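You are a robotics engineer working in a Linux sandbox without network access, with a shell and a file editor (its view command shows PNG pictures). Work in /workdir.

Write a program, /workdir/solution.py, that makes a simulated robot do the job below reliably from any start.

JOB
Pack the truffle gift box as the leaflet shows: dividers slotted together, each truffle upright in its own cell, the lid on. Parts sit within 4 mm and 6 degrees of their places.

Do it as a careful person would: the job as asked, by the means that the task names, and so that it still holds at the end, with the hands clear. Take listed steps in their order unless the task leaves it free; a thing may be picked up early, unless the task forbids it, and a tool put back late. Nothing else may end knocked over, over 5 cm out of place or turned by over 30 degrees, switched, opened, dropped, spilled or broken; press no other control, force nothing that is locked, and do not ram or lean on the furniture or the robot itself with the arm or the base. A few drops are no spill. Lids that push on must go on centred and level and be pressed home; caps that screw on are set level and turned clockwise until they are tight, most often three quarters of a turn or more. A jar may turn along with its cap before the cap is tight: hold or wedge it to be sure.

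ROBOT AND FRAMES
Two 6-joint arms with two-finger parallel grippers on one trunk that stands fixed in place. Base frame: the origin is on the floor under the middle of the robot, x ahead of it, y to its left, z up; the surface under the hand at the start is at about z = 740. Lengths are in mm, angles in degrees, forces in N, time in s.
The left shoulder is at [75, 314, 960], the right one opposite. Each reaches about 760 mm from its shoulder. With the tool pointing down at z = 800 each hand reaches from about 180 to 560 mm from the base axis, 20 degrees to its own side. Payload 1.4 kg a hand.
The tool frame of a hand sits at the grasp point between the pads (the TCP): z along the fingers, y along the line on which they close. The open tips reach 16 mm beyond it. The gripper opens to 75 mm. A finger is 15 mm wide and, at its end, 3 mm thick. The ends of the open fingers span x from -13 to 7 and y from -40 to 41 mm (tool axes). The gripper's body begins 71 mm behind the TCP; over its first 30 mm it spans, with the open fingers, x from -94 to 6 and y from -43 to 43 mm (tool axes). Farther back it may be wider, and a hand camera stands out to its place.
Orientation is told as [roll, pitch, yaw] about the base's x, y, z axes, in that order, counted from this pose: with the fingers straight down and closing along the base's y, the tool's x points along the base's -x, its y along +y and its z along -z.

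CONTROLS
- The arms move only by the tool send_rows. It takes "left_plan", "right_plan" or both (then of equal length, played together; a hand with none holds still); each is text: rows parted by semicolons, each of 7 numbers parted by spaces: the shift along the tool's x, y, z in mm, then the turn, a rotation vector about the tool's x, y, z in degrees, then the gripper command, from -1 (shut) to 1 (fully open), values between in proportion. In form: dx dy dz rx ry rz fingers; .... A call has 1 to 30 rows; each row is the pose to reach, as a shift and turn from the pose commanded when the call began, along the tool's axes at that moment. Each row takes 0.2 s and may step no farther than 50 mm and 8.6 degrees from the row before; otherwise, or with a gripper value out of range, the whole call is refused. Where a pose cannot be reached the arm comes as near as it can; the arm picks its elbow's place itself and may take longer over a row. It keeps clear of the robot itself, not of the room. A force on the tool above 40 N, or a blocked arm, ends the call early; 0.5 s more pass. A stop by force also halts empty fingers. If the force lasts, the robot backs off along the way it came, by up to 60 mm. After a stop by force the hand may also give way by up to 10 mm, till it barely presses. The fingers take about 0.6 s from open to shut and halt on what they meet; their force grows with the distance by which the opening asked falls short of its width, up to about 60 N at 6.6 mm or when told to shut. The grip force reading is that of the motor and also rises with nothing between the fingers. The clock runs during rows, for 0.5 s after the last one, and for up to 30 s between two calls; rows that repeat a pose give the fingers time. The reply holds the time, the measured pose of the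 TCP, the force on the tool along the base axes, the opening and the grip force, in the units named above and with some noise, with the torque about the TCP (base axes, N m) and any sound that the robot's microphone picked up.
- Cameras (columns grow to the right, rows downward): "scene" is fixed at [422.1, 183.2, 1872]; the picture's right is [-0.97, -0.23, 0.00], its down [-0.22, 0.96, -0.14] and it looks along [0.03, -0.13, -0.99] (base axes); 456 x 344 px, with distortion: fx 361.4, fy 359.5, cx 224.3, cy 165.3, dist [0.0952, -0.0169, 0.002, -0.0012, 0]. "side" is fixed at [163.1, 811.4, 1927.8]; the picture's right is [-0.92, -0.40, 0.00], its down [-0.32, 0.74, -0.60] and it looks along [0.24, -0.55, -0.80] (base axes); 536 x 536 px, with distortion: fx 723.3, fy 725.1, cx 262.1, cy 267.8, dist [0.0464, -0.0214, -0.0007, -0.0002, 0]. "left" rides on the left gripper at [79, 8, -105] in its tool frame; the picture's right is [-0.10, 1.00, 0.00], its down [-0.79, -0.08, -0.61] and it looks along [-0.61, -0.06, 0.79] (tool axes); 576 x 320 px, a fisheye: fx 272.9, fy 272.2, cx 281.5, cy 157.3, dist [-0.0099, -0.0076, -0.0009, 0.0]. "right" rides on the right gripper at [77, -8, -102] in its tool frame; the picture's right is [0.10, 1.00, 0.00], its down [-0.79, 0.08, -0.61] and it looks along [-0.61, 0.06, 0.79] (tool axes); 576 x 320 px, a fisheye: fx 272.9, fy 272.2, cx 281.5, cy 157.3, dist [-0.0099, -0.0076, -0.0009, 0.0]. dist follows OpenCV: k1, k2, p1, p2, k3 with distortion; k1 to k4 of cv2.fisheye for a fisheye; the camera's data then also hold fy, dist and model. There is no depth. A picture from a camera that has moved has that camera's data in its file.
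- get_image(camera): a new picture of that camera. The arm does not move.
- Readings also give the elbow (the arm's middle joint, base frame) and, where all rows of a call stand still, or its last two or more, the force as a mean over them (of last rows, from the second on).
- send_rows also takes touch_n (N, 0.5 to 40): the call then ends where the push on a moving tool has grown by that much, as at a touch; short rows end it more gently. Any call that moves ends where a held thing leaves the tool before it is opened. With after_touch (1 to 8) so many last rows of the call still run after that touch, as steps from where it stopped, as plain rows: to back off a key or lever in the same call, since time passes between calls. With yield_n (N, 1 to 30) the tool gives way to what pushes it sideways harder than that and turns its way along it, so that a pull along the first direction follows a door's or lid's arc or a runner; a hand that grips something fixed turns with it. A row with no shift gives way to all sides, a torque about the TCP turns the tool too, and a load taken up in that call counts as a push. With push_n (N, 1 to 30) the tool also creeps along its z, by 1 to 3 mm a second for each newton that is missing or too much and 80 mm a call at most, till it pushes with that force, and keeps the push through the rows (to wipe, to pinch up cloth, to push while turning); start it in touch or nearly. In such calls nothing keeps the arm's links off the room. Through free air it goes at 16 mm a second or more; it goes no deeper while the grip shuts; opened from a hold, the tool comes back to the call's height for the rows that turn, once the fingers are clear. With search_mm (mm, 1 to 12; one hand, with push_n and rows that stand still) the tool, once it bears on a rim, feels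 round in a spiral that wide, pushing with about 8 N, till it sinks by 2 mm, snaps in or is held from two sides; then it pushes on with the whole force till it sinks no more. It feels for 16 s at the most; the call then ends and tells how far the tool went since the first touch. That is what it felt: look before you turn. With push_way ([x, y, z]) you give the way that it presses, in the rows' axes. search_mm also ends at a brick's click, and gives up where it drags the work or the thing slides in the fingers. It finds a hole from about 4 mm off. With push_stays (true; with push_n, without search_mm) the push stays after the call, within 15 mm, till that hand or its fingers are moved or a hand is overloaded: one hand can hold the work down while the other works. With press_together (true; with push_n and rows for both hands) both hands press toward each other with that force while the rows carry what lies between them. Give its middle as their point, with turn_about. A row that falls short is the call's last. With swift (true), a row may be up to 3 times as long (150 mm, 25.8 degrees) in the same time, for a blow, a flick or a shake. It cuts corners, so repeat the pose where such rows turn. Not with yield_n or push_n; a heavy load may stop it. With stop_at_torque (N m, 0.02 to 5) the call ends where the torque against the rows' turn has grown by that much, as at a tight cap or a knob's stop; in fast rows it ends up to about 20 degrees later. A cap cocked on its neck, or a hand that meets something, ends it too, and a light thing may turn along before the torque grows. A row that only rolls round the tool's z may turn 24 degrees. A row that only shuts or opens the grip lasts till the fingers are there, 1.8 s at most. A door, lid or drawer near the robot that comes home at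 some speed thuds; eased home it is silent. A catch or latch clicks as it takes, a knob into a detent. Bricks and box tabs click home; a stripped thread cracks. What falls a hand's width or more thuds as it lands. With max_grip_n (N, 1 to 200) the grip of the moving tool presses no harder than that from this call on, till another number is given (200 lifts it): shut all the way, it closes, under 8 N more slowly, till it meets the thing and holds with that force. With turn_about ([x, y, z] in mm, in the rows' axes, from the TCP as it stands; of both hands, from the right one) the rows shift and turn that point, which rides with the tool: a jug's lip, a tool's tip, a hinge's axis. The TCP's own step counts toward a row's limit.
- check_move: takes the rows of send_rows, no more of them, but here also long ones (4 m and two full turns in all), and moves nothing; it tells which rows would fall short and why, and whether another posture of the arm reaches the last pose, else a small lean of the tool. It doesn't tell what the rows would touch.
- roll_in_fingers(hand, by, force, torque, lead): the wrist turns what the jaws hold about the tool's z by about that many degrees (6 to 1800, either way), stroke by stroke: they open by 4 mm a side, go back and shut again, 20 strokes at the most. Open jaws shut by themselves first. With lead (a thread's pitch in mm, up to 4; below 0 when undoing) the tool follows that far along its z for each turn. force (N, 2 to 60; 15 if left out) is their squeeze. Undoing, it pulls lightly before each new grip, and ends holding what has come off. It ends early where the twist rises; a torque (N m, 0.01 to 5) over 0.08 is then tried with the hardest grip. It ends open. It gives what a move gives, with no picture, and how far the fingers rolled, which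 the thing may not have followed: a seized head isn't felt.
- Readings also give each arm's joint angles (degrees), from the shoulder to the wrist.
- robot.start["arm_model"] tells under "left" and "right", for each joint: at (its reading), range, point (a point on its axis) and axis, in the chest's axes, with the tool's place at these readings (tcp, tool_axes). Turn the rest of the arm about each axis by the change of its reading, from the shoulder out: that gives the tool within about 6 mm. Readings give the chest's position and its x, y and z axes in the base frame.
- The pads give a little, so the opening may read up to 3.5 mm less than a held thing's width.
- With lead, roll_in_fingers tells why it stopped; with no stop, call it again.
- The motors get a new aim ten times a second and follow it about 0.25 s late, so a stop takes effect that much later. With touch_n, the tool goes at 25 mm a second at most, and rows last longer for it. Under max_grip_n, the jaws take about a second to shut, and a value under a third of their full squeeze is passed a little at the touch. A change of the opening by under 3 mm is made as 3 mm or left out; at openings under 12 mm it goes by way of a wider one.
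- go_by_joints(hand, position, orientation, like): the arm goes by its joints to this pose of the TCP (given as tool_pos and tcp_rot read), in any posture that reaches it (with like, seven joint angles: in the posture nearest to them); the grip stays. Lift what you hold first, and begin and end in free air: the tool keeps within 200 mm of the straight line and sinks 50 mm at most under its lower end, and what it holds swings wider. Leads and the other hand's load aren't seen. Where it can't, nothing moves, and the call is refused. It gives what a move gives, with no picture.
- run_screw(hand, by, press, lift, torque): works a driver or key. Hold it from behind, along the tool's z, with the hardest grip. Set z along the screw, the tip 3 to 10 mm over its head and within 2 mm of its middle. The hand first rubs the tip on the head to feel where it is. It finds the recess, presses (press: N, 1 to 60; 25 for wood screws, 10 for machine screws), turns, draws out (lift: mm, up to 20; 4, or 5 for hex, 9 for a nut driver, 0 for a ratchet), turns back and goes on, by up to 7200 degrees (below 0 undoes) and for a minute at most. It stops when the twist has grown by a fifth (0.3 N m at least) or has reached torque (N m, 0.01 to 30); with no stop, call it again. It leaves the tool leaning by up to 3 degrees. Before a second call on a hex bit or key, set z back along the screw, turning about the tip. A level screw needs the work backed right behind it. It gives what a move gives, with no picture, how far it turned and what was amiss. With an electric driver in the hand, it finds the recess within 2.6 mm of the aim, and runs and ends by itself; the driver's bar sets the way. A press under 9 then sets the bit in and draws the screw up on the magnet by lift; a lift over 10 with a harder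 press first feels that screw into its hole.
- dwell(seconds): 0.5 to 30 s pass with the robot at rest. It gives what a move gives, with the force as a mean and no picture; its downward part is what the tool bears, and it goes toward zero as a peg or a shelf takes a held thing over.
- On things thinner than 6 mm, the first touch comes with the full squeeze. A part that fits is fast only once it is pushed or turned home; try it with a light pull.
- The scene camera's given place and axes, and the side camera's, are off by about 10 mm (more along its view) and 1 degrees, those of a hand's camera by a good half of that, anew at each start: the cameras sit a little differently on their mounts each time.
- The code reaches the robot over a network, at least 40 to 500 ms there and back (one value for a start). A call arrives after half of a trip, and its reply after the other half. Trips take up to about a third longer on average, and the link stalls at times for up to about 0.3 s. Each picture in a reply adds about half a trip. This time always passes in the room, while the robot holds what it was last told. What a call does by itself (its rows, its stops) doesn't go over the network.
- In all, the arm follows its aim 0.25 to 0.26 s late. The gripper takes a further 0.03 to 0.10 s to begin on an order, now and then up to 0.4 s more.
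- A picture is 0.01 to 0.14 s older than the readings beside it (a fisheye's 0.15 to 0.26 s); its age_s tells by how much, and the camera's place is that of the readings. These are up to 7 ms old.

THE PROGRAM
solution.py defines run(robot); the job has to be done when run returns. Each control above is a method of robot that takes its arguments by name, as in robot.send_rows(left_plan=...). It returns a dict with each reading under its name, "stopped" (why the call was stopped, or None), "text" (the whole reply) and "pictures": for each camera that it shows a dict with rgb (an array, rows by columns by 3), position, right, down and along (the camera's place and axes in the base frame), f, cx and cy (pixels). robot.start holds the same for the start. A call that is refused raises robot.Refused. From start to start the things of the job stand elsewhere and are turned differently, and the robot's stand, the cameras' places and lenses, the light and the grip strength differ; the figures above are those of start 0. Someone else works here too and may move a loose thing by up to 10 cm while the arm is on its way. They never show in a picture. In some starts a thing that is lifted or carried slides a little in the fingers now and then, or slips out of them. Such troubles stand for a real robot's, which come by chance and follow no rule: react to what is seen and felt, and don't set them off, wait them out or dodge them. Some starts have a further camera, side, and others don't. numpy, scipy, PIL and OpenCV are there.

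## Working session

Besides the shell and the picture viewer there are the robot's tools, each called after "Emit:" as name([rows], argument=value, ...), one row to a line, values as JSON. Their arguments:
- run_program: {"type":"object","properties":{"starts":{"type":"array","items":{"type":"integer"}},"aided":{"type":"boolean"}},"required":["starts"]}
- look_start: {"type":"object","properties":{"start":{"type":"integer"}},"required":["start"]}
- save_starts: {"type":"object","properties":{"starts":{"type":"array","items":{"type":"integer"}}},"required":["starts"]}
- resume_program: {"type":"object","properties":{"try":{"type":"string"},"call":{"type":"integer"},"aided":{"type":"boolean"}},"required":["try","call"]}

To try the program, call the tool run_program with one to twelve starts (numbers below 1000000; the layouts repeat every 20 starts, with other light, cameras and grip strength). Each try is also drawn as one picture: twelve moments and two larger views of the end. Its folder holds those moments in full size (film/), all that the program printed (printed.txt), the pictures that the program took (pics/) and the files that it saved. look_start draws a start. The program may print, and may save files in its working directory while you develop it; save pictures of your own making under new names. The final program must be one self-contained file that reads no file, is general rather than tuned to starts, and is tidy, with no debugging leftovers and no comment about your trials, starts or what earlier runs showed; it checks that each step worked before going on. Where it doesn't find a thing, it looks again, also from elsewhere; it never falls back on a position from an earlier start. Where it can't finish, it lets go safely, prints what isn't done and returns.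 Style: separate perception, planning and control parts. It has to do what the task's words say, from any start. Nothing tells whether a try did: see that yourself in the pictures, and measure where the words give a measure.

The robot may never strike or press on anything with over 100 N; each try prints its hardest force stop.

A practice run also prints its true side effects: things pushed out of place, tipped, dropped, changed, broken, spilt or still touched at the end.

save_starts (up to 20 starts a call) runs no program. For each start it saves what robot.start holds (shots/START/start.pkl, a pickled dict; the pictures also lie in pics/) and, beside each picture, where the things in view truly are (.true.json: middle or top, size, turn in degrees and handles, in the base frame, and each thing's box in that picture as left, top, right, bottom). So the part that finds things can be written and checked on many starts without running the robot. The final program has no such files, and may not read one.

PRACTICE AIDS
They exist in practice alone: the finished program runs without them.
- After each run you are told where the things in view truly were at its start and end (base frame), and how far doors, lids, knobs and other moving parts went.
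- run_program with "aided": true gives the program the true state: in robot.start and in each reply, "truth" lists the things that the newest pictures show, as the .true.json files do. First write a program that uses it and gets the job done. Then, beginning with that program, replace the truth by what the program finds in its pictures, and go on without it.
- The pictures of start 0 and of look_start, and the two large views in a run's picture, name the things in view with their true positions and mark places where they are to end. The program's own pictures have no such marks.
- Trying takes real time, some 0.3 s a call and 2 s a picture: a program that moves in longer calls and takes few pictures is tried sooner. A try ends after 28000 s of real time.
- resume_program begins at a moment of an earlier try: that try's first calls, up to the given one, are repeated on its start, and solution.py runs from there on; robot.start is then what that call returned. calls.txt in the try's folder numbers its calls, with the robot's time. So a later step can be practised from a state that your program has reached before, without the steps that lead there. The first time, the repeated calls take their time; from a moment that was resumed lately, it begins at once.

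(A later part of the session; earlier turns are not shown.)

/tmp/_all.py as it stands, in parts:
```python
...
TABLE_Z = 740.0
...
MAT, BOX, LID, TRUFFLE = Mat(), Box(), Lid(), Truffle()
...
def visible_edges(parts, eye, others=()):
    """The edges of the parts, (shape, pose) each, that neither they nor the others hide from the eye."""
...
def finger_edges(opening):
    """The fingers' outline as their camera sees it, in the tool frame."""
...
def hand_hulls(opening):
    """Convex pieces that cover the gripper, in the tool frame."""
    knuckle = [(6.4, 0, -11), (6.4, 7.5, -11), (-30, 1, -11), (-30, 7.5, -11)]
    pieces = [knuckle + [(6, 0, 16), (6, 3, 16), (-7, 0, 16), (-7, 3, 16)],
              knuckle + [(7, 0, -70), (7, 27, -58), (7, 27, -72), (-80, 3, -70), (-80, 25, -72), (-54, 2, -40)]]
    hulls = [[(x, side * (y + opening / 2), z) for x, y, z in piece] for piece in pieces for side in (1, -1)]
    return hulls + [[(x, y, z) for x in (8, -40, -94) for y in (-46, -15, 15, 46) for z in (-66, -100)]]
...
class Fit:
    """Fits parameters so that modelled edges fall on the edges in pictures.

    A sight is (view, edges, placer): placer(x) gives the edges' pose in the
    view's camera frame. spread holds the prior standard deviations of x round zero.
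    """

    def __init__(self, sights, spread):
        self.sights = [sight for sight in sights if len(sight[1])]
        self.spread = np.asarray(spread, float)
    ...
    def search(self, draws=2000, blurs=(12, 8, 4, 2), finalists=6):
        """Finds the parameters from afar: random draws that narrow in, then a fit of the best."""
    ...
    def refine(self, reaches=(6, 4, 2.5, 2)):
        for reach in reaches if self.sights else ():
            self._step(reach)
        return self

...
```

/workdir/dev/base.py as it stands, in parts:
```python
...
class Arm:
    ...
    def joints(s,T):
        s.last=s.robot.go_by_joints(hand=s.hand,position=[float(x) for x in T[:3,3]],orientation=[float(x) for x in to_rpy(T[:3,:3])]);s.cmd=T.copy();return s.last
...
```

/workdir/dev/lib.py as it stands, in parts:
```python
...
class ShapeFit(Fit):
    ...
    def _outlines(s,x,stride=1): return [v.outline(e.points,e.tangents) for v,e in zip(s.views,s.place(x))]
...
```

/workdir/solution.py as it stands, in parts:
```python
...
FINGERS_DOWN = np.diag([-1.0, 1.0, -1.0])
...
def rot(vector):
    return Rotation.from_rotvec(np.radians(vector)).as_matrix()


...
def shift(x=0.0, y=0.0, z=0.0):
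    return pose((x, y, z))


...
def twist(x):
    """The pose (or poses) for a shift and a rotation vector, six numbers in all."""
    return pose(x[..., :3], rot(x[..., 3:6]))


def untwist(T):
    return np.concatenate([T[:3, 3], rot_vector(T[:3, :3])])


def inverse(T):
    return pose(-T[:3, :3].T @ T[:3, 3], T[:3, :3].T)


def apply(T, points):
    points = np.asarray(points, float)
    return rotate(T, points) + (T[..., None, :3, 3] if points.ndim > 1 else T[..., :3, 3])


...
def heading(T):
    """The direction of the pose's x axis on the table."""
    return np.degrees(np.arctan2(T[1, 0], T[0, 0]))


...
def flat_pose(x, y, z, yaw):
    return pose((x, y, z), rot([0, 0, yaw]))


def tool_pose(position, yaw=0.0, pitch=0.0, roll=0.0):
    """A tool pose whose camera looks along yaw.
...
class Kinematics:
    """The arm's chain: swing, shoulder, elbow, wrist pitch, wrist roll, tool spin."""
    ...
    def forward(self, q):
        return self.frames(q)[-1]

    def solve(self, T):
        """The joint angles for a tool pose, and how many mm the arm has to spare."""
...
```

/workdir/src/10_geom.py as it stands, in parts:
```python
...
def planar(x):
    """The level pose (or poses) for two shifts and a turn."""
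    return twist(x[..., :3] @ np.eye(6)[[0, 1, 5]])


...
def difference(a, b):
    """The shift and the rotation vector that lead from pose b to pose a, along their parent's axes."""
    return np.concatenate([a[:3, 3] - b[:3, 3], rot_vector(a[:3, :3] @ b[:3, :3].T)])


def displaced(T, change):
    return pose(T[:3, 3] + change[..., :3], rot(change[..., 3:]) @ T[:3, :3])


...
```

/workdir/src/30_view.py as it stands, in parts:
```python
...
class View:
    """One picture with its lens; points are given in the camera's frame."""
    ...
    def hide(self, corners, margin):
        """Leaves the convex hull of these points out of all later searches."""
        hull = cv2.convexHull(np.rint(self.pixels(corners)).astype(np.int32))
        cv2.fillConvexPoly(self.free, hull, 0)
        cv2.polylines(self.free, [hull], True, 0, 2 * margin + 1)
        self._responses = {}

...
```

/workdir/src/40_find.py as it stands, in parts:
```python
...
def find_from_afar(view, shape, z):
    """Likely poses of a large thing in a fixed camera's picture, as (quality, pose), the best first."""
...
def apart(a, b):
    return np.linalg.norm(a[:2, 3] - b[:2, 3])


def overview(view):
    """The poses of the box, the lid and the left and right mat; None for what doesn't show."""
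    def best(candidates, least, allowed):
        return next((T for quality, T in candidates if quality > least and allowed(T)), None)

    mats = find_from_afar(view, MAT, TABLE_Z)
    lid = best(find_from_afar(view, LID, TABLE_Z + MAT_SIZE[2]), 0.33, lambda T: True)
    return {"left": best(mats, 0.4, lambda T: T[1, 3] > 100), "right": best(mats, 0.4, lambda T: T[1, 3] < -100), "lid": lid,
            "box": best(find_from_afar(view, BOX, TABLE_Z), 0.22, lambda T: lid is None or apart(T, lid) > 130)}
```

```bash
cd /workdir/src; python - <<'E'
s=open('40_find.py').read()
s=s.replace("MAT_SIZE[2]), 0.33,","MAT_SIZE[2]), 0.55,").replace("best(mats, 0.4,","best(mats, 0.55,")
s=s.replace('''    return {"left": best(mats, 0.55, lambda T: T[1, 3] > 100), "right": best(mats, 0.55, lambda T: T[1, 3] < -100), "lid": lid,
            "box": best(find_from_afar(view, BOX, TABLE_Z), 0.22, lambda T: lid is None or apart(T, lid) > 130)}
''','''    found = {"left": best(mats, 0.55, lambda T: T[1, 3] > 100), "right": best(mats, 0.55, lambda T: T[1, 3] < -100), "lid": lid}
    found["box"] = best(find_from_afar(view, BOX, TABLE_Z), 0.22,
                        lambda T: all(other is None or apart(T, other) > 130 for other in found.values()))
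    return found
''')
open('40_find.py','w').write(s)
E
cat > 45_eye.py <<'E'


class Thing:
    """A loose part; place is its pose on the site where it stands."""

    def __init__(self, kind, shape, place):
        self.kind, self.shape, self.place = kind, shape, place


class Site:
    """A mat or the box, with the things that stand on or in it."""

    def __init__(self, shape, where):
        self.shape, self.pose, self.things = shape, where, []

    def parts(self, without=None):
        return [(thing.shape, thing.place) for thing in self.things if thing is not without]

    def sights(self, view, eye, placer, others=(), without=None):
        own, things = [(self.shape, np.eye(4))], self.parts(without)
        if self.shape is not MAT:
            return [(view, visible_edges(own + things, eye, others), placer)]
        return [(view.tinted, visible_edges(own, eye, things + list(others)), placer),
                (view, visible_edges(things, eye, others), placer)]


class Eye:
    """The camera on one hand. What it sees of a site also corrects that hand's height and lean."""

    def __init__(self, robot, arm):
        self.robot, self.arm = robot, arm
        start = robot.start["pictures"][arm.hand]
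        self.mount = inverse(arm.read_pose) @ View(start).pose
        self.sightings = []

    def picture(self):
        return View(self.robot.get_image(camera=self.arm.hand)["pictures"][self.arm.hand])

    def fit_mount(self, shots):
        """Finds how the camera sits from pictures of the fingers, (view, opening) each."""
        back = inverse(self.mount)
        fit = Fit([(view, finger_edges(opening), lambda x: twist(x) @ back) for view, opening in shots],
                  (4, 4, 8, 0.6, 0.6, 0.6)).search()
        note("mount", self.arm.hand, fit.support, fit.x)
        if fit.support > 0.7:
            self.mount = inverse(twist(fit.x) @ back)
        return fit.support > 0.7

    def view(self):
        view = self.picture()
        for hull in hand_hulls(self.arm.opening):
            view.hide(apply(inverse(self.mount), hull), 3)
        view.pose = self.arm.pose @ self.mount
        return view

    def locate(self, site, view, spread=(4, 1.5, 3, 0.8), held=(), without=None, least=0.55):
        """Fits the site to the view; spread is (shift, turn) of the site and (height, lean) of the hand.

        held lists what is in the hand, as (shape, pose in the tool frame).
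        """
        hand, back, start = self.arm.pose, inverse(self.mount), site.pose

        def change(x):
            return x[..., 3:] @ np.eye(6)[[2, 3, 4]]

        def placer(x):
            return back @ inverse(displaced(hand, change(x))) @ start @ planar(x)

        x = np.zeros(6)
        for attempt in range(2):
            camera = inverse(placer(x))
            others = [(shape, camera @ back @ T) for shape, T in held]
            fit = Fit(site.sights(view, camera[:3, 3], placer, others, without), np.array(spread)[[0, 0, 1, 2, 3, 3]])
            fit.x = x
            x = (fit.refine((3, 2)) if attempt else fit.search(draws=int(np.clip(150 * spread[0], 800, 6000)))).x
        note("locate", self.arm.hand, type(site.shape).__name__, fit.support, x, fit=fit)
        if fit.support < least:
            return False
        site.pose = start @ planar(x)
        self.arm.correct(change(x))
        view.pose = self.arm.pose @ self.mount
        return True

    def learn(self, site):
        """Refits the arm's errors to all sightings of a site that stood still, the one just located too."""
        self.sightings.append((self.arm.read_pose, inverse(self.arm.pose) @ site.pose))
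        arm, start = self.arm, site.pose

        def misfit(x):
            arm.set_errors(x[:3], x[3:6])
            hands = [arm.true_pose(read) for read, _ in self.sightings]
            seen = [start @ planar(x[6:]) @ inverse(relative) for _, relative in self.sightings]
            drift = np.mean([hand[:3, 3] - read[:3, 3] for hand, (read, _) in zip(hands, self.sightings)], 0)
            return np.concatenate([difference(a, b) / (1, 1, 2, 0.4, 0.4, 0.4) for a, b in zip(hands, seen)]
                                  + [x[:3] / 4, drift / (1, 1, 10)])

        x = least_squares(misfit, np.zeros(9), diff_step=None, x_scale=(1, 1, 1, 3, 3, 3, 3, 3, 1), ftol=1e-4).x
        note("learn", arm.hand, x, np.abs(misfit(x)).max())
        misfit(x)
        site.pose = start @ planar(x[6:])
E
cat > 60_arm.py <<'E'


# ======================================================================
# Control
# ======================================================================

class Trouble(Exception):
    """A step that could not be done."""


class Arm:
    """One arm. Callers give true poses; the readings differ from them by errors that the eye finds."""

    OPEN = 74.8

    def __init__(self, robot, hand):
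        self.robot, self.hand = robot, hand
        self.side = 1 if hand == "left" else -1
        self.chain = Kinematics(self.side)
        self.set_errors(np.zeros(3), np.zeros(3))
        self._take(robot.start)
        self.aim = self.read_pose
        self.asked_opening = self.OPEN

    def _take(self, reply):
        turned = Rotation.from_euler("xyz", reply[self.hand + "_tcp_rot"], degrees=True).as_matrix()
        self.read_pose = pose(reply[self.hand + "_tool_pos"], turned @ FINGERS_DOWN)
        self.opening = reply[self.hand + "_gripper_width"]
        self.force = np.array(reply[self.hand + "_ft_force"])
        self.reply = reply

    def set_errors(self, wrist, drift):
        self.offsets = np.concatenate([np.zeros(3), wrist])
        self.drift, self.lean = np.array(drift, float), np.eye(3)

    def correct(self, change):
        self.drift = self.drift + change[:3]
        self.lean = rot(change[3:]) @ self.lean

    def true_pose(self, read):
        T = self.chain.forward(self.chain.solve(read)[0] + self.offsets)
        return pose(T[:3, 3] + self.drift, self.lean @ T[:3, :3])

    def joints_for(self, T):
        q, spare = self.chain.solve(pose(T[:3, 3] - self.drift, self.lean.T @ T[:3, :3]))
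        return q - self.offsets, spare

    def reaches(self, T, spare=3.0):
        q, left = self.joints_for(T)
        return left >= spare and bool(np.all((q > self.chain.LOW) & (q < self.chain.HIGH)))

    @property
    def pose(self):
        return self.true_pose(self.read_pose)

    def swing_to(self, goal):
        """A long move through free air, by the joints."""
        read = self.chain.forward(self.joints_for(goal)[0])
        angles = Rotation.from_matrix(read[:3, :3] @ FINGERS_DOWN).as_euler("xyz", degrees=True)
        self._take(self.robot.go_by_joints(hand=self.hand, position=read[:3, 3].tolist(), orientation=angles.tolist()))
        self.aim = read if np.linalg.norm(difference(read, self.read_pose)) < 10 else self.read_pose

    def _path(self, goals, step):
        """Joint angles, row by row: the tool goes straight while the wrist turns evenly."""
        here, path = self.true_pose(self.aim), []
        for goal in goals:
            start, end = self.joints_for(here)[0], self.joints_for(goal)[0]
            change = difference(goal, here)
            turning = max(np.linalg.norm(change[3:]), abs(end[5] + end[0] - start[5] - start[0]))
            count = int(np.ceil(max(np.linalg.norm(change[:3]) / step, turning / min(6.0, step / 2.5), 0.5)))
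            for share in np.arange(1, count + 1) / count:
                R = self.true_pose(self.chain.forward(start + share * (end - start)))[:3, :3]
                path.append(self.chain.forward(self.joints_for(pose(here[:3, 3] + share * change[:3], R))[0]))
            here = goal
        return path

    def move(self, *goals, step=35.0, opening=None, rest=2, touching=False, **options):
        """Goes through the goals; False if the arm was stopped or didn't get there."""
        path = self._path(goals, step) or [self.aim]
        path += [path[-1]] * rest
        if opening is not None:
            self.asked_opening = opening
        while path:
            part, path = path[:28], path[28:]
            fingers = np.clip(2 * self.asked_opening / self.OPEN - 1, -1, 1)
            rows = [" ".join("%.3f" % v for v in (*untwist(inverse(self.aim) @ T), fingers)) for T in part]
            self._take(self.robot.send_rows(**{self.hand + "_plan": "; ".join(rows)}, **options))
            self.aim = part[-1]
            miss = difference(self.read_pose, self.aim)
            note("move", self.hand, self.pose[:3, 3], miss, self.force, self.opening, self.reply["stopped"])
            if self.reply["stopped"] or np.linalg.norm(miss[:3]) > 20 or np.linalg.norm(miss[3:]) > 8:
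                note("text", self.reply["text"])
                self.aim = self.read_pose
                return False
        if goals and not touching:
            self.aim = displaced(self.aim, 0.5 * miss)
        return True

    def settle(self, goal, within=0.7, tries=4):
        """Goes to the goal and works off what the joints' friction leaves."""
        for _ in range(tries):
            arrived = self.move(goal, step=15.0, rest=1)
            miss = difference(self.pose, goal)
            if not arrived or (np.linalg.norm(miss[:3]) < within and np.linalg.norm(miss[3:]) < 0.6 * within):
                break
        return arrived

    def fingers(self, opening, rest=3, **options):
        return self.move(opening=opening, rest=rest, **options)
E
cat > ../dev/dbg.py <<'E'


import pickle, time
np.set_printoptions(precision=2, suppress=True, linewidth=200)
LOG = []; T0 = time.time(); STATE = {'n': 0, 'truth': None, 'pic': None}


def note(tag, *args, fit=None):
    print('%4d %4.0f %s' % (STATE['n'], time.time() - T0, tag), *['%.2f' % a if isinstance(a, float) else a for a in args], flush=True)
    if fit is not None and fit.sights:
        im = cv2.resize(fit.sights[0][0].rgb[..., ::-1], None, fx=2, fy=2, interpolation=cv2.INTER_CUBIC)
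        for (view, _, _), (at, _), shown, good in zip(fit.sights, fit._outlines(fit.x), fit.shown, fit.matched):
            if view.rgb is not fit.sights[0][0].rgb: continue
            for u, g in zip(at[shown], good[shown]):
                x, y = np.rint(u * 2 + .5).astype(int); im[y, x] = (0, 255, 0) if g else (0, 0, 255)
        STATE['k'] = STATE.get('k', 0) + 1
        cv2.imwrite('fit_%03d_%03d_%s.jpg' % (STATE['n'], STATE['k'], tag), im[::-1, ::-1], [1, 93, cv2.IMWRITE_JPEG_SAMPLING_FACTOR, cv2.IMWRITE_JPEG_SAMPLING_FACTOR_444])


class Spy:
    def __init__(s, robot): s.robot = robot; s.start = robot.start; s.Refused = robot.Refused; s.last = robot.start

    def __getattr__(s, name):
        def call(**kw):
            STATE['n'] += 1
            r = getattr(s.robot, name)(**kw)
            if r.get('truth'): STATE['truth'] = r['truth']
            if name == 'get_image':
                LOG.append(dict(n=STATE['n'], cam=kw['camera'], pic=r['pictures'][kw['camera']], truth=r.get('truth'),
                                read={k: v for k, v in s.last.items() if k not in ('pictures', 'truth', 'text')},
                                state={k: copy.deepcopy(f()) for k, f in WATCH.items()}))
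            else: s.last = r
            return r
        return call


WATCH = {}


def watch(eyes):
    for h, e in eyes.items():
        WATCH[h] = lambda e=e: dict(mount=e.mount, pose=e.arm.pose, offsets=e.arm.offsets, drift=e.arm.drift, lean=e.arm.lean)


def run(robot):
    try: main(Spy(robot))
    finally: pickle.dump(LOG, open('log.pkl', 'wb'))
E
cat > ../dev/e4.py <<'E'


def bearing(arm, point):
    return np.degrees(np.arctan2(*(point[:2] - arm.chain.root[:2])[::-1]))


def main(robot):
    arms = {h: Arm(robot, h) for h in ('left', 'right')}
    eyes = {h: Eye(robot, a) for h, a in arms.items()}; watch(eyes)
    park = {h: tool_pose((290, 300 * a.side, 860), 0, 0) for h, a in arms.items()}
    for h in ('right', 'left'):
        a = arms[h]; a.swing_to(park[h]); shots = []
        for w in (20, 45, 74.8):
            a.fingers(w); shots.append((eyes[h].picture(), a.opening))
        eyes[h].fit_mount(shots)
    o = overview(View(robot.get_image(camera='scene')['pictures']['scene'])); note('overview', {k: v is not None and v[:3, 3] for k, v in o.items()})
    for h, a in arms.items():
        e = eyes[h]; mat = Site(MAT, o[h]); first = True
        for ahead, aside, yaw, pitch in ((-110, 0, 0, 10), (-80, 50, -45, 10), (-10, 0, 0, 22), (50, 0, 0, 42), (-80, -50, 45, 10)):
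            b = bearing(a, mat.pose[:3, 3])
            a.move(flat_pose(*mat.pose[:2, 3], 865, b) @ tool_pose((ahead, aside, 0), yaw, pitch))
            v = e.view()
            if e.locate(mat, v, (15, 4, 8, 3) if first else (8, 2, 4, 1.5), least=.45): e.learn(mat); first = False
        note('mat', mat.pose[:3, 3], heading(mat.pose))
        box = Site(BOX, o['box'])
        for ahead, yaw, pitch, z in ((-50, 0, 20, 860), (0, 0, 30, 820)):
            b = bearing(a, box.pose[:3, 3])
            a.move(flat_pose(*box.pose[:2, 3], z, b) @ tool_pose((ahead, 0, 0), yaw, pitch))
            e.locate(box, e.view(), (20, 3, 4, 1) if ahead else (4, 1.5, 3, .8), least=.4); note('box', box.pose[:3, 3], heading(box.pose))
        a.move(shift(z=50) @ a.pose, park[h])
E
cd ..; cat > dev/mk.sh <<'E'
cd /workdir; cat src/*.py dev/dbg.py dev/$1.py > solution.py; python -c "import ast;ast.parse(open('solution.py').read())"
E
cat >> dev/lib.py <<'E'
def note(*a,**k): pass
E
sh dev/mk.sh e4
```

```text
(no output)
```

Emit:
run_program(starts=[8,11,13,5], aided=true)

```text
start 8: the program ran to its end; ended at 74 s after 45 calls; force stops 0; side effects: none; picture: runs/006_start8/film.png
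truly, at the start (base frame, mm): gift box middle [546.0, 52.0, 759.0], turned -80.0 degrees; long divider middle [653.0, 345.0, 759.0], turned -92.0 degrees; long divider middle [693.0, 344.0, 759.0], turned -92.0 degrees; short divider middle [448.0, -275.0, 759.0], turned -90.0 degrees; short divider middle [483.0, -275.0, 759.0], turned -90.0 degrees; short divider middle [518.0, -275.0, 759.0], turned -90.0 degrees; carob truffle middle [466.0, 438.0, 763.0], turned -92.0 degrees; carob truffle middle [464.0, 380.0, 763.0], turned -92.0 degrees; carob truffle middle [462.0, 322.0, 763.0], turned -92.0 degrees; carob truffle middle [461.0, 264.0, 763.0], turned -92.0 degrees; coconut truffle middle [526.0, 436.0, 763.0], turned -92.0 degrees; coconut truffle middle [524.0, 378.0, 763.0], turned -92.0 degrees; coconut truffle middle [522.0, 320.0, 763.0], turned -92.0 degrees; coconut truffle middle [521.0, 262.0, 763.0], turned -92.0 degrees; raspberry truffle middle [586.0, 434.0, 763.0], turned -92.0 degrees; raspberry truffle middle [584.0, 376.0, 763.0], turned -92.0 degrees
truly, at the end (base frame, mm): gift box middle [546.0, 52.0, 759.0], turned -80.0 degrees; long divider middle [653.0, 345.0, 759.0], turned -92.0 degrees; long divider middle [693.0, 344.0, 759.0], turned -92.0 degrees; short divider middle [448.0, -275.0, 759.0], turned -90.0 degrees; short divider middle [483.0, -275.0, 759.0], turned -90.0 degrees; short divider middle [518.0, -275.0, 759.0], turned -90.0 degrees; carob truffle middle [466.0, 438.0, 763.0], turned -92.0 degrees; carob truffle middle [464.0, 380.0, 763.0], turned -92.0 degrees; carob truffle middle [462.0, 322.0, 763.0], turned -92.0 degrees; carob truffle middle [461.0, 264.0, 763.0], turned -92.0 degrees; coconut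 truffle middle [526.0, 436.0, 763.0], turned -92.0 degrees; coconut truffle middle [524.0, 378.0, 763.0], turned -92.0 degrees; coconut truffle middle [522.0, 320.0, 763.0], turned -92.0 degrees; coconut truffle middle [521.0, 262.0, 763.0], turned -92.0 degrees; raspberry truffle middle [586.0, 434.0, 763.0], turned -92.0 degrees; raspberry truffle middle [584.0, 376.0, 763.0], turned -92.0 degrees
55  2.23 -1.7   0.31 -0.01  0.71] [-5.8  2.9  0.3] 74.80 None
  27   42 locate left Box 0.84 [-13.98  -0.99  -0.54   0.58   0.38  -0.35]
  27   42 box [544.69  50.86 740.  ] -81.21
  28   43 move left [544.87  51.09 819.61] [ 0.19  0.23 -0.41  0.08  0.16  0.14] [-2.3  0.3  1.1] 74.80 None
  29   44 locate left Box 0.86 [-0.56  0.81  0.11 -0.42 -0.04  0.16]
  29   44 box [545.41  51.54 740.  ] -81.10
  30   47 move left [293.17 299.19 860.08] [ 3.21 -0.84  0.09  0.1  -0.14  0.17] [ 3.9 -0.7 -0.1] 74.80 None
  31   48 move right [ 465.2 -291.8  867.1] [-2.   -0.41  2.1   0.   -0.1  -0.21] [-4.2  0.2  0.4] 75.00 None
  32   49 locate right Mat 0.95 [ 3.61 13.33 -1.01  3.92  0.05 -5.34]
  32   49 learn right [ -5.29  -0.06   0.01 -22.52  -0.29   2.84   0.    -0.01  -0.  ] 1.32
  33   51 move right [ 499.89 -230.45  863.68] [ 1.2  -0.81 -1.41  0.39 -0.19  0.41] [-1.4 -1.  -0.5] 75.00 None
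  34   52 locate right Mat 1.00 [ 0.32 -0.63  0.05 -0.93 -0.65 -0.37]
  34   52 learn right [ -5.31  -0.74  -1.66 -23.16  -0.59   2.46  -0.51  -3.85  -1.76] 1.33
  35   54 move right [ 570.31 -280.85  865.6 ] [-0.31 -0.29  0.58 -0.62 -0.04 -0.49] [-3.  0.  0.] 75.00 None
  36   55 locate right Mat 1.00 [ 4.52  0.3  -0.18 -0.46 -1.2  -0.39]
  36   55 learn right [ -5.47  -0.98  -1.01 -23.5    0.71   2.23  -2.7    0.63   0.69] 3.01
  37   56 move right [ 632.81 -276.68  862.35] [ 0.23  0.74 -2.42 -0.16  0.63  0.21] [ 3.   0.6 -0.2] 75.00 None
  38   57 locate right Mat 0.92 [ 4.7   3.95  0.23  0.59 -1.41 -0.18]
  38   58 learn right [ -5.65  -0.79   0.42 -23.33   1.29   2.18  -2.68  -1.71   1.16] 3.62
  39   59 move right [ 507.6  -331.37  865.63] [ 0.74 -0.63  0.5  -0.02 -0.29 -0.01] [-4.   1.3 -0.3] 75.00 None
  40   60 locate right Mat 1.00 [-0.62 -4.98 -0.25 -0.58  0.36 -0.43]
  40   61 learn right [ -5.69  -0.56   0.93 -23.67   1.41   2.04   0.19   4.9    0.7 ] 3.83
  40   61 mat [ 584.21 -277.36  740.  ] -0.95
  41   63 move right [496.68   6.89 854.36] [-7.05 -0.06 -4.1  -0.39  1.19  0.54] [ 6.2  4.2 -0.1] 75.00 None
  42   64 locate right Box 0.38 [ -5.46 -38.12   0.74   2.99   0.37   2.78]
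  42   64 box [547.93  37.23 740.  ] -80.67
  43   65 move right [553.75  43.06 829.16] [ 7.17  6.65  8.33  1.48 -2.13 -0.03] [-1.9 -1.6  1.7] 75.00 None
  44   66 locate right Box 0.90 [-10.86  -5.36  -0.55  15.85   0.78  -2.21]
  44   66 box [540.88  47.07 740.  ] -81.22
  45   68 move right [ 287.02 -300.48  860.84] [-2.88 -0.55  1.15 -0.71  0.81 -0.44] [ 0.3 -0.5 -1.4] 75.00 None

start 11: the program ran to its end; ended at 87 s after 45 calls; force stops 0; side effects: none; picture: runs/006_start11/film.png
truly, at the start (base frame, mm): gift box middle [564.0, -16.0, 759.0], turned -63.0 degrees; long divider middle [658.0, 350.0, 759.0], turned -90.0 degrees; long divider middle [698.0, 350.0, 759.0], turned -90.0 degrees; short divider middle [448.0, -275.0, 759.0], turned -90.0 degrees; short divider middle [483.0, -275.0, 759.0], turned -90.0 degrees; short divider middle [518.0, -275.0, 759.0], turned -90.0 degrees; carob truffle middle [468.0, 437.0, 763.0], turned -90.0 degrees; carob truffle middle [468.0, 379.0, 763.0], turned -90.0 degrees; carob truffle middle [468.0, 321.0, 763.0], turned -90.0 degrees; carob truffle middle [468.0, 263.0, 763.0], turned -90.0 degrees; coconut truffle middle [528.0, 437.0, 763.0], turned -90.0 degrees; coconut truffle middle [528.0, 379.0, 763.0], turned -90.0 degrees; coconut truffle middle [528.0, 321.0, 763.0], turned -90.0 degrees; coconut truffle middle [528.0, 263.0, 763.0], turned -90.0 degrees; raspberry truffle middle [588.0, 437.0, 763.0], turned -90.0 degrees; raspberry truffle middle [588.0, 379.0, 763.0], turned -90.0 degrees
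truly, at the end (base frame, mm): gift box middle [564.0, -16.0, 759.0], turned -63.0 degrees; long divider middle [658.0, 350.0, 759.0], turned -90.0 degrees; long divider middle [698.0, 350.0, 759.0], turned -90.0 degrees; short divider middle [448.0, -275.0, 759.0], turned -90.0 degrees; short divider middle [483.0, -275.0, 759.0], turned -90.0 degrees; short divider middle [518.0, -275.0, 759.0], turned -90.0 degrees; carob truffle middle [468.0, 437.0, 763.0], turned -90.0 degrees; carob truffle middle [468.0, 379.0, 763.0], turned -90.0 degrees; carob truffle middle [468.0, 321.0, 763.0], turned -90.0 degrees; carob truffle middle [468.0, 263.0, 763.0], turned -90.0 degrees; coconut truffle middle [528.0, 437.0, 763.0], turned -90.0 degrees; coconut truffle middle [528.0, 379.0, 763.0], turned -90.0 degrees; coconut truffle middle [528.0, 321.0, 763.0], turned -90.0 degrees; coconut truffle middle [528.0, 263.0, 763.0], turned -90.0 degrees; raspberry truffle middle [588.0, 437.0, 763.0], turned -90.0 degrees; raspberry truffle middle [588.0, 379.0, 763.0], turned -90.0 degrees
51 740.  ] 0.26
  26   44 move left [515.05   3.62 861.42] [ 2.01  0.1   1.47  0.12 -0.41  0.46] [-9.2  6.  -0.4] 74.90 None
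  27   46 locate left Box 0.89 [-3.3  11.1   0.06 -1.03  1.67 -1.19]
  27   46 box [563.24 -15.87 740.  ] -62.84
  28   47 move left [561.8  -14.37 820.13] [-1.44  1.48  0.1   0.56  0.29  0.16] [-6.5  3.8 -0.3] 74.90 None
  29   48 locate left Box 0.87 [-0.35  1.82  0.07 -0.95 -0.02  0.14]
  29   48 box [564.7  -14.72 740.  ] -62.77
  30   50 move left [293.32 299.78 858.07] [ 3.32 -0.22 -1.92  0.07 -0.09  0.16] [ 2.7  1.  -0.5] 74.90 None
  31   52 move right [ 458.8 -285.6  865.8] [-0.16 -0.02  0.8   0.1   0.   -0.15] [-2.1 -0.5  0.8] 74.90 None
  32   53 locate right Mat 0.90 [12.34  7.65 -1.7   0.26 -0.05 -1.76]
  32   53 learn right [-1.74 -0.11  0.02 -7.45  0.08  0.19 -0.    0.    0.  ] 0.44
  33   54 move right [ 499.68 -228.27  865.38] [ 0.78 -0.18  0.32  0.27 -0.39  0.42] [-2.  -0.6  0. ] 74.90 None
  34   56 locate right Mat 0.98 [-1.63 -2.18  0.23 -0.05 -1.52 -0.12]
  34   56 learn right [-1.59 -1.17 -1.66 -7.5   1.73  0.26  0.27 -2.38 -1.89] 1.74
  35   57 move right [ 568.75 -279.33  864.8 ] [-1.04 -0.39 -0.17 -0.46  0.4  -0.49] [1.4 0.8 1.4] 74.90 None
  36   58 locate right Mat 1.00 [ 2.97  0.65  0.07  0.21 -1.48 -0.38]
  36   58 learn right [-1.77 -1.46 -0.7  -7.88  3.23  0.27 -1.61  0.69  0.78] 2.92
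  37   60 move right [ 629.3  -275.52  862.6 ] [-1.92 -0.42 -2.32 -0.26  0.74  0.22] [ 2.2 -0.3 -0.7] 74.90 None
  38   61 locate right Mat 0.97 [ 3.99  2.59  0.26 -0.02 -1.6   0.12]
  38   61 learn right [-1.85 -1.43  0.52 -7.77  4.06  0.18 -2.57 -0.95  0.86] 3.46
  39   63 move right [ 507.07 -329.73  864.4 ] [ 1.95 -0.33 -0.67  0.05 -0.53 -0.42] [-0.9  0.4 -1.3] 74.90 None
  40   64 locate right Mat 0.98 [ 0.16 -5.56 -0.01 -0.32  0.17 -0.34]
  40   64 learn right [-1.85 -1.24  1.01 -7.83  4.    0.12 -0.21  5.04  0.5 ] 4.14
  40   64 mat [ 582.66 -276.25  740.  ] -1.28
  41   66 move right [509.74 -47.42 862.19] [-1.46  0.79  2.15  0.47 -0.27  0.6 ] [-5.8 -2.8  0. ] 74.90 None
  42   67 locate right Box 0.75 [-0.27 13.24 -0.84  0.89 -0.53 -0.35]
  42   67 box [566.53 -17.58 740.  ] -63.75
  43   68 move right [566.28 -17.48 820.8 ] [-0.25  0.09  0.82 -0.31  0.15 -0.03] [-7.  -3.4 -0.8] 74.90 None
  44   70 locate right Box 0.82 [-1.28 -0.01 -0.01 -0.47 -0.2  -0.01]
  44   70 box [565.95 -16.44 740.  ] -63.76
  45   72 move right [ 289.91 -300.35  857.66] [-0.09 -0.34 -2.35 -0.08 -0.02 -0.29] [ 2.9  0.2 -1.1] 74.90 None

start 13: the program ran to its end; ended at 66 s after 45 calls; force stops 0; side effects: none; picture: runs/006_start13/film.png
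truly, at the start (base frame, mm): gift box middle [558.0, 17.0, 759.0], turned -55.0 degrees; long divider middle [658.0, 350.0, 759.0], turned -90.0 degrees; long divider middle [698.0, 350.0, 759.0], turned -90.0 degrees; short divider middle [448.0, -275.0, 759.0], turned -90.0 degrees; short divider middle [483.0, -275.0, 759.0], turned -90.0 degrees; short divider middle [518.0, -275.0, 759.0], turned -90.0 degrees; carob truffle middle [468.0, 437.0, 763.0], turned -90.0 degrees; carob truffle middle [468.0, 379.0, 763.0], turned -90.0 degrees; carob truffle middle [468.0, 321.0, 763.0], turned -90.0 degrees; carob truffle middle [468.0, 263.0, 763.0], turned -90.0 degrees; coconut truffle middle [528.0, 437.0, 763.0], turned -90.0 degrees; coconut truffle middle [528.0, 379.0, 763.0], turned -90.0 degrees; coconut truffle middle [528.0, 321.0, 763.0], turned -90.0 degrees; coconut truffle middle [528.0, 263.0, 763.0], turned -90.0 degrees; raspberry truffle middle [588.0, 437.0, 763.0], turned -90.0 degrees; raspberry truffle middle [588.0, 379.0, 763.0], turned -90.0 degrees
truly, at the end (base frame, mm): gift box middle [558.0, 17.0, 759.0], turned -55.0 degrees; long divider middle [658.0, 350.0, 759.0], turned -90.0 degrees; long divider middle [698.0, 350.0, 759.0], turned -90.0 degrees; short divider middle [448.0, -275.0, 759.0], turned -90.0 degrees; short divider middle [483.0, -275.0, 759.0], turned -90.0 degrees; short divider middle [518.0, -275.0, 759.0], turned -90.0 degrees; carob truffle middle [468.0, 437.0, 763.0], turned -90.0 degrees; carob truffle middle [468.0, 379.0, 763.0], turned -90.0 degrees; carob truffle middle [468.0, 321.0, 763.0], turned -90.0 degrees; carob truffle middle [468.0, 263.0, 763.0], turned -90.0 degrees; coconut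 truffle middle [528.0, 437.0, 763.0], turned -90.0 degrees; coconut truffle middle [528.0, 379.0, 763.0], turned -90.0 degrees; coconut truffle middle [528.0, 321.0, 763.0], turned -90.0 degrees; coconut truffle middle [528.0, 263.0, 763.0], turned -90.0 degrees; raspberry truffle middle [588.0, 437.0, 763.0], turned -90.0 degrees; raspberry truffle middle [588.0, 379.0, 763.0], turned -90.0 degrees
5 740.  ] -1.29
  26   38 move left [513.18  38.35 860.36] [ 0.2   0.13  0.43  0.15 -0.26  0.58] [ 1.5 -0.7  0.4] 74.90 None
  27   39 locate left Box 0.89 [-1.7  -1.07 -2.63 -1.62  0.95 -0.59]
  27   39 box [554.39  13.94 740.  ] -56.48
  28   40 move left [554.92  14.03 823.67] [ 0.51  0.1   3.72  0.22 -0.11  0.2 ] [-0.2  0.2  0.4] 74.90 None
  29   41 locate left Box 0.80 [-0.01  1.27  0.   -0.18 -0.08 -0.15]
  29   41 box [555.44  14.65 740.  ] -56.48
  30   44 move left [290.69 299.75 856.07] [ 0.68 -0.25 -3.95 -0.06  0.04  0.17] [-1.  -0.4 -1.1] 74.90 None
  31   45 move right [ 471.5 -280.8  865.6] [-1.31 -0.08  0.6   0.11 -0.2  -0.06] [-4.9  0.  -0.5] 74.90 None
  32   46 locate right Mat 0.91 [-1.44  2.45 -1.56  0.96  1.5  -1.62]
  32   46 learn right [-1.67  1.39 -0.25 -6.92 -4.55  0.78 -0.    0.04  0.02] 0.42
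  33   48 move right [ 499.76 -226.9   865.09] [ 1.02  0.41  0.06  0.24 -0.1   0.39] [-5.3 -0.8  0.9] 74.90 None
  34   49 locate right Mat 0.97 [-0.39 -0.86 -0.06 -0.66 -0.91 -0.5 ]
  34   49 learn right [-1.74  0.59 -2.06 -7.74 -3.81  0.54 -0.28 -3.05 -1.85] 1.05
  35   50 move right [ 571.79 -278.14  865.17] [ 1.28 -0.68  0.19 -0.31  0.   -0.25] [-5.2  0.  -0.5] 74.90 None
  36   51 locate right Mat 0.95 [ 3.01 -0.42 -0.14  0.19 -1.09 -0.29]
  36   52 learn right [-1.84  0.32 -1.62 -7.95 -2.71  0.58 -1.74  0.7   0.45] 1.96
  37   53 move right [ 629.94 -275.6   862.59] [-1.83 -1.03 -2.33 -0.36  0.6  -0.13] [4.3 1.1 0.8] 74.90 None
  38   54 locate right Mat 0.90 [ 5.35  1.15  0.24 -0.48 -1.59  0.15]
  38   54 learn right [-1.9   0.26 -0.66 -7.79 -1.81  0.4  -3.57 -0.14  0.61] 4.00
  39   55 move right [ 507.1  -329.09  865.35] [ 1.12  0.41  0.29  0.04 -0.43 -0.31] [ 1.1  0.4 -1.2] 74.90 None
  40   56 locate right Mat 0.95 [-0.53 -3.82 -0.17 -0.94  0.59 -0.18]
  40   56 learn right [-1.9   0.51 -0.24 -7.77 -2.06  0.22  0.36  3.62  0.56] 4.18
  40   56 mat [ 583.43 -276.07  740.  ] -0.93
  41   58 move right [513.44 -12.49 862.46] [-0.53  1.    2.43  0.28  0.05  0.58] [-5.3 -3.9 -0.3] 74.90 None
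  42   60 locate right Box 0.79 [-1.34  4.78 -2.5   0.72 -0.14 -0.11]
  42   60 box [559.32  17.09 740.  ] -56.35
  43   61 move right [557.85  17.56 821.09] [-1.47  0.45  1.13 -0.05  0.29 -0.02] [-0.7 -0.9  2. ] 74.90 None
  44   62 locate right Box 0.78 [-2.34  0.3   0.11 -0.72 -0.36 -0.04]
  44   62 box [558.28  19.21 740.  ] -56.23
  45   64 move right [ 289.38 -299.35  856.44] [-0.62  0.63 -3.6  -0.19 -0.25 -0.44] [ 2.8  0.5 -0.6] 74.90 None

start 5: the program ran to its end; ended at 71 s after 45 calls; force stops 0; side effects: none; picture: runs/006_start5/film.png
truly, at the start (base frame, mm): gift box middle [584.0, 2.0, 759.0], turned -65.0 degrees; long divider middle [649.0, 358.0, 759.0], turned -90.0 degrees; long divider middle [689.0, 358.0, 759.0], turned -90.0 degrees; short divider middle [448.0, -275.0, 759.0], turned -90.0 degrees; short divider middle [483.0, -275.0, 759.0], turned -90.0 degrees; short divider middle [518.0, -275.0, 759.0], turned -90.0 degrees; carob truffle middle [459.0, 446.0, 763.0], turned -90.0 degrees; carob truffle middle [459.0, 388.0, 763.0], turned -90.0 degrees; carob truffle middle [458.0, 330.0, 763.0], turned -90.0 degrees; carob truffle middle [458.0, 272.0, 763.0], turned -90.0 degrees; coconut truffle middle [519.0, 445.0, 763.0], turned -90.0 degrees; coconut truffle middle [519.0, 387.0, 763.0], turned -90.0 degrees; coconut truffle middle [518.0, 329.0, 763.0], turned -90.0 degrees; coconut truffle middle [518.0, 271.0, 763.0], turned -90.0 degrees; raspberry truffle middle [579.0, 445.0, 763.0], turned -90.0 degrees; raspberry truffle middle [579.0, 387.0, 763.0], turned -90.0 degrees
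truly, at the end (base frame, mm): gift box middle [584.0, 2.0, 759.0], turned -65.0 degrees; long divider middle [649.0, 358.0, 759.0], turned -90.0 degrees; long divider middle [689.0, 358.0, 759.0], turned -90.0 degrees; short divider middle [448.0, -275.0, 759.0], turned -90.0 degrees; short divider middle [483.0, -275.0, 759.0], turned -90.0 degrees; short divider middle [518.0, -275.0, 759.0], turned -90.0 degrees; carob truffle middle [459.0, 446.0, 763.0], turned -90.0 degrees; carob truffle middle [459.0, 388.0, 763.0], turned -90.0 degrees; carob truffle middle [458.0, 330.0, 763.0], turned -90.0 degrees; carob truffle middle [458.0, 272.0, 763.0], turned -90.0 degrees; coconut truffle middle [519.0, 445.0, 763.0], turned -90.0 degrees; coconut truffle middle [519.0, 387.0, 763.0], turned -90.0 degrees; coconut truffle middle [518.0, 329.0, 763.0], turned -90.0 degrees; coconut truffle middle [518.0, 271.0, 763.0], turned -90.0 degrees; raspberry truffle middle [579.0, 445.0, 763.0], turned -90.0 degrees; raspberry truffle middle [579.0, 387.0, 763.0], turned -90.0 degrees
555.25  52.29 858.19] [ 1.15  0.18 -1.06 -0.11 -0.12  0.66] [-2.9  1.2 -0.5] 75.00 None
  27   42 locate left Box 0.83 [ 15.46 -28.4   -0.57   2.48   0.43  -0.4 ]
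  27   42 box [582.71   1.97 740.  ] -64.07
  28   43 move left [582.32   4.06 819.48] [-0.41  2.09 -0.47  0.29  0.41  0.16] [ 1.4 -1.6 -0.8] 75.00 None
  29   45 locate left Box 0.81 [ 3.07 -0.17 -0.2  -3.23  0.3   0.06]
  29   45 box [583.91  -0.87 740.  ] -64.27
  30   47 move left [292.27 301.95 858.1 ] [ 2.27  1.92 -1.91  0.28 -0.1  -0.03] [ 2.9 -0.7 -1.6] 75.00 None
  31   48 move right [ 495.7 -256.9  866.8] [ 0.47  0.39  1.8   0.15 -0.49 -0.29] [-5.2 -0.2 -1. ] 74.50 None
  32   50 locate right Mat 0.81 [  6.65 -19.51  -2.93  -2.03   2.76   1.85]
  32   50 learn right [ 1.54  2.85 -0.53  7.42 -7.99 -2.27 -0.   -0.08 -0.04] 0.71
  33   51 move right [ 527.17 -221.13  864.34] [-1.53 -0.1  -0.69  0.12  0.11  0.47] [-7.1 -1.6 -1. ] 74.50 None
  34   52 locate right Mat 0.98 [-30.25  -8.89  -0.18  -0.43  -3.68   0.63]
  34   52 learn right [ 2.26  0.65 -2.77  9.18 -2.49 -2.26 14.3   1.85 -1.79] 15.07
  35   54 move right [ 584.85 -273.23  863.23] [-0.59 -0.19 -1.84 -0.16  0.49 -0.42] [-2.3  0.7 -0.4] 74.50 None
  36   56 locate right Mat 0.94 [-11.02  -4.24  -0.32  -0.85  -2.87   0.12]
  36   56 learn right [ 2.46 -0.35 -3.39  9.75 -0.26 -2.45  7.11  1.37 -0.88] 18.89
  37   57 move right [ 641.19 -272.99  863.88] [-0.04 -0.19 -1.18  0.    0.38 -0.07] [ 4.7 -0.1  0.2] 74.50 None
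  38   58 locate right Mat 0.91 [-6.23  3.62  0.6  -0.26 -3.59  0.31]
  38   58 learn right [ 2.55 -0.34 -0.78 10.18  1.41 -2.48  5.05 -1.69  1.71] 20.54
  39   60 move right [ 513.21 -325.54  864.41] [ 0.21  1.56 -0.54 -0.34 -0.3  -0.18] [-1.2  0.4 -0.8] 74.50 None
  40   61 locate right Mat 0.94 [-7.03 -9.82 -0.14 -1.14 -0.03 -0.49]
  40   61 learn right [ 2.52 -0.07  0.06 10.32  0.93 -2.72  5.86  8.12  0.82] 22.13
  40   61 mat [ 589.12 -274.71  740.  ] -2.34
  41   63 move right [544.67  -5.9  856.76] [-0.34 -0.13  1.28  0.55 -0.22  0.77] [-5.5 -4.1  0. ] 74.50 None
  42   64 locate right Box 0.48 [ 21.59   9.51  -5.86 -11.73   0.59   0.66]
  42   64 box [619.37  13.4  740.  ] -69.35
  43   65 move right [596.52   1.68 813.67] [-3.71 -0.68 -2.09 -0.33  0.51  0.2 ] [ 4.9  2.4 -1. ] 74.50 None
  44   67 locate right Box 0.37 [-7.74  3.04  2.4   8.09 -0.7  -0.72]
  44   67 box [619.37  13.4  740.  ] -69.35
  45   69 move right [ 293.37 -300.15  862.93] [ 3.39 -0.14  3.02 -0.19 -0.51 -0.36] [ 2.8  0.1 -0.4] 74.50 None
```

```bash
cd /workdir; ls; ls src dev runs; wc -l src/*.py dev/*.py
```

```text
dev
pics
runs
shots
solution.py
src
start0
dev:
base.py
cam.py
crop.py
dbg.py
e1.py
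e2.py
e3.py
e4.py
fing.py
fing2.py
g1.py
g10.py
g2.py
g3.py
g4.py
g5.py
g6.py
g7.py
g8.py
g9.py
kin0.py
lib.py
mk.sh
mont.py
old3.py
plot.py
shapes0.py
t1.py
t2.py
t3.py
t4.py
t5.py
truth.py

runs:
002_start0
003_start0
004_start0
005_start0
006_start11
006_start13
006_start5
006_start8

src:
10_geom.py
20_kin.py
25_shapes.py
30_view.py
35_fit.py
40_find.py
45_eye.py
60_arm.py
  109 src/10_geom.py
   49 src/20_kin.py
  206 src/25_shapes.py
  136 src/30_view.py
  111 src/35_fit.py
   49 src/40_find.py
  100 src/45_eye.py
  109 src/60_arm.py
   58 dev/base.py
   19 dev/cam.py
   11 dev/crop.py
   47 dev/dbg.py
   13 dev/e1.py
   52 dev/e2.py
   25 dev/e3.py
   30 dev/e4.py
   24 dev/fing.py
   36 dev/fing2.py
   22 dev/g1.py
   12 dev/g10.py
   24 dev/g2.py
    6 dev/g3.py
   29 dev/g4.py
   33 dev/g5.py
   21 dev/g6.py
   45 dev/g7.py
   20 dev/g8.py
    5 dev/g9.py
   22 dev/kin0.py
   33 dev/lib.py
   13 dev/mont.py
   12 dev/old3.py
   14 dev/plot.py
   45 dev/shapes0.py
   16 dev/t1.py
   18 dev/t2.py
   17 dev/t3.py
   34 dev/t4.py
    9 dev/t5.py
   10 dev/truth.py
 1644 total
```

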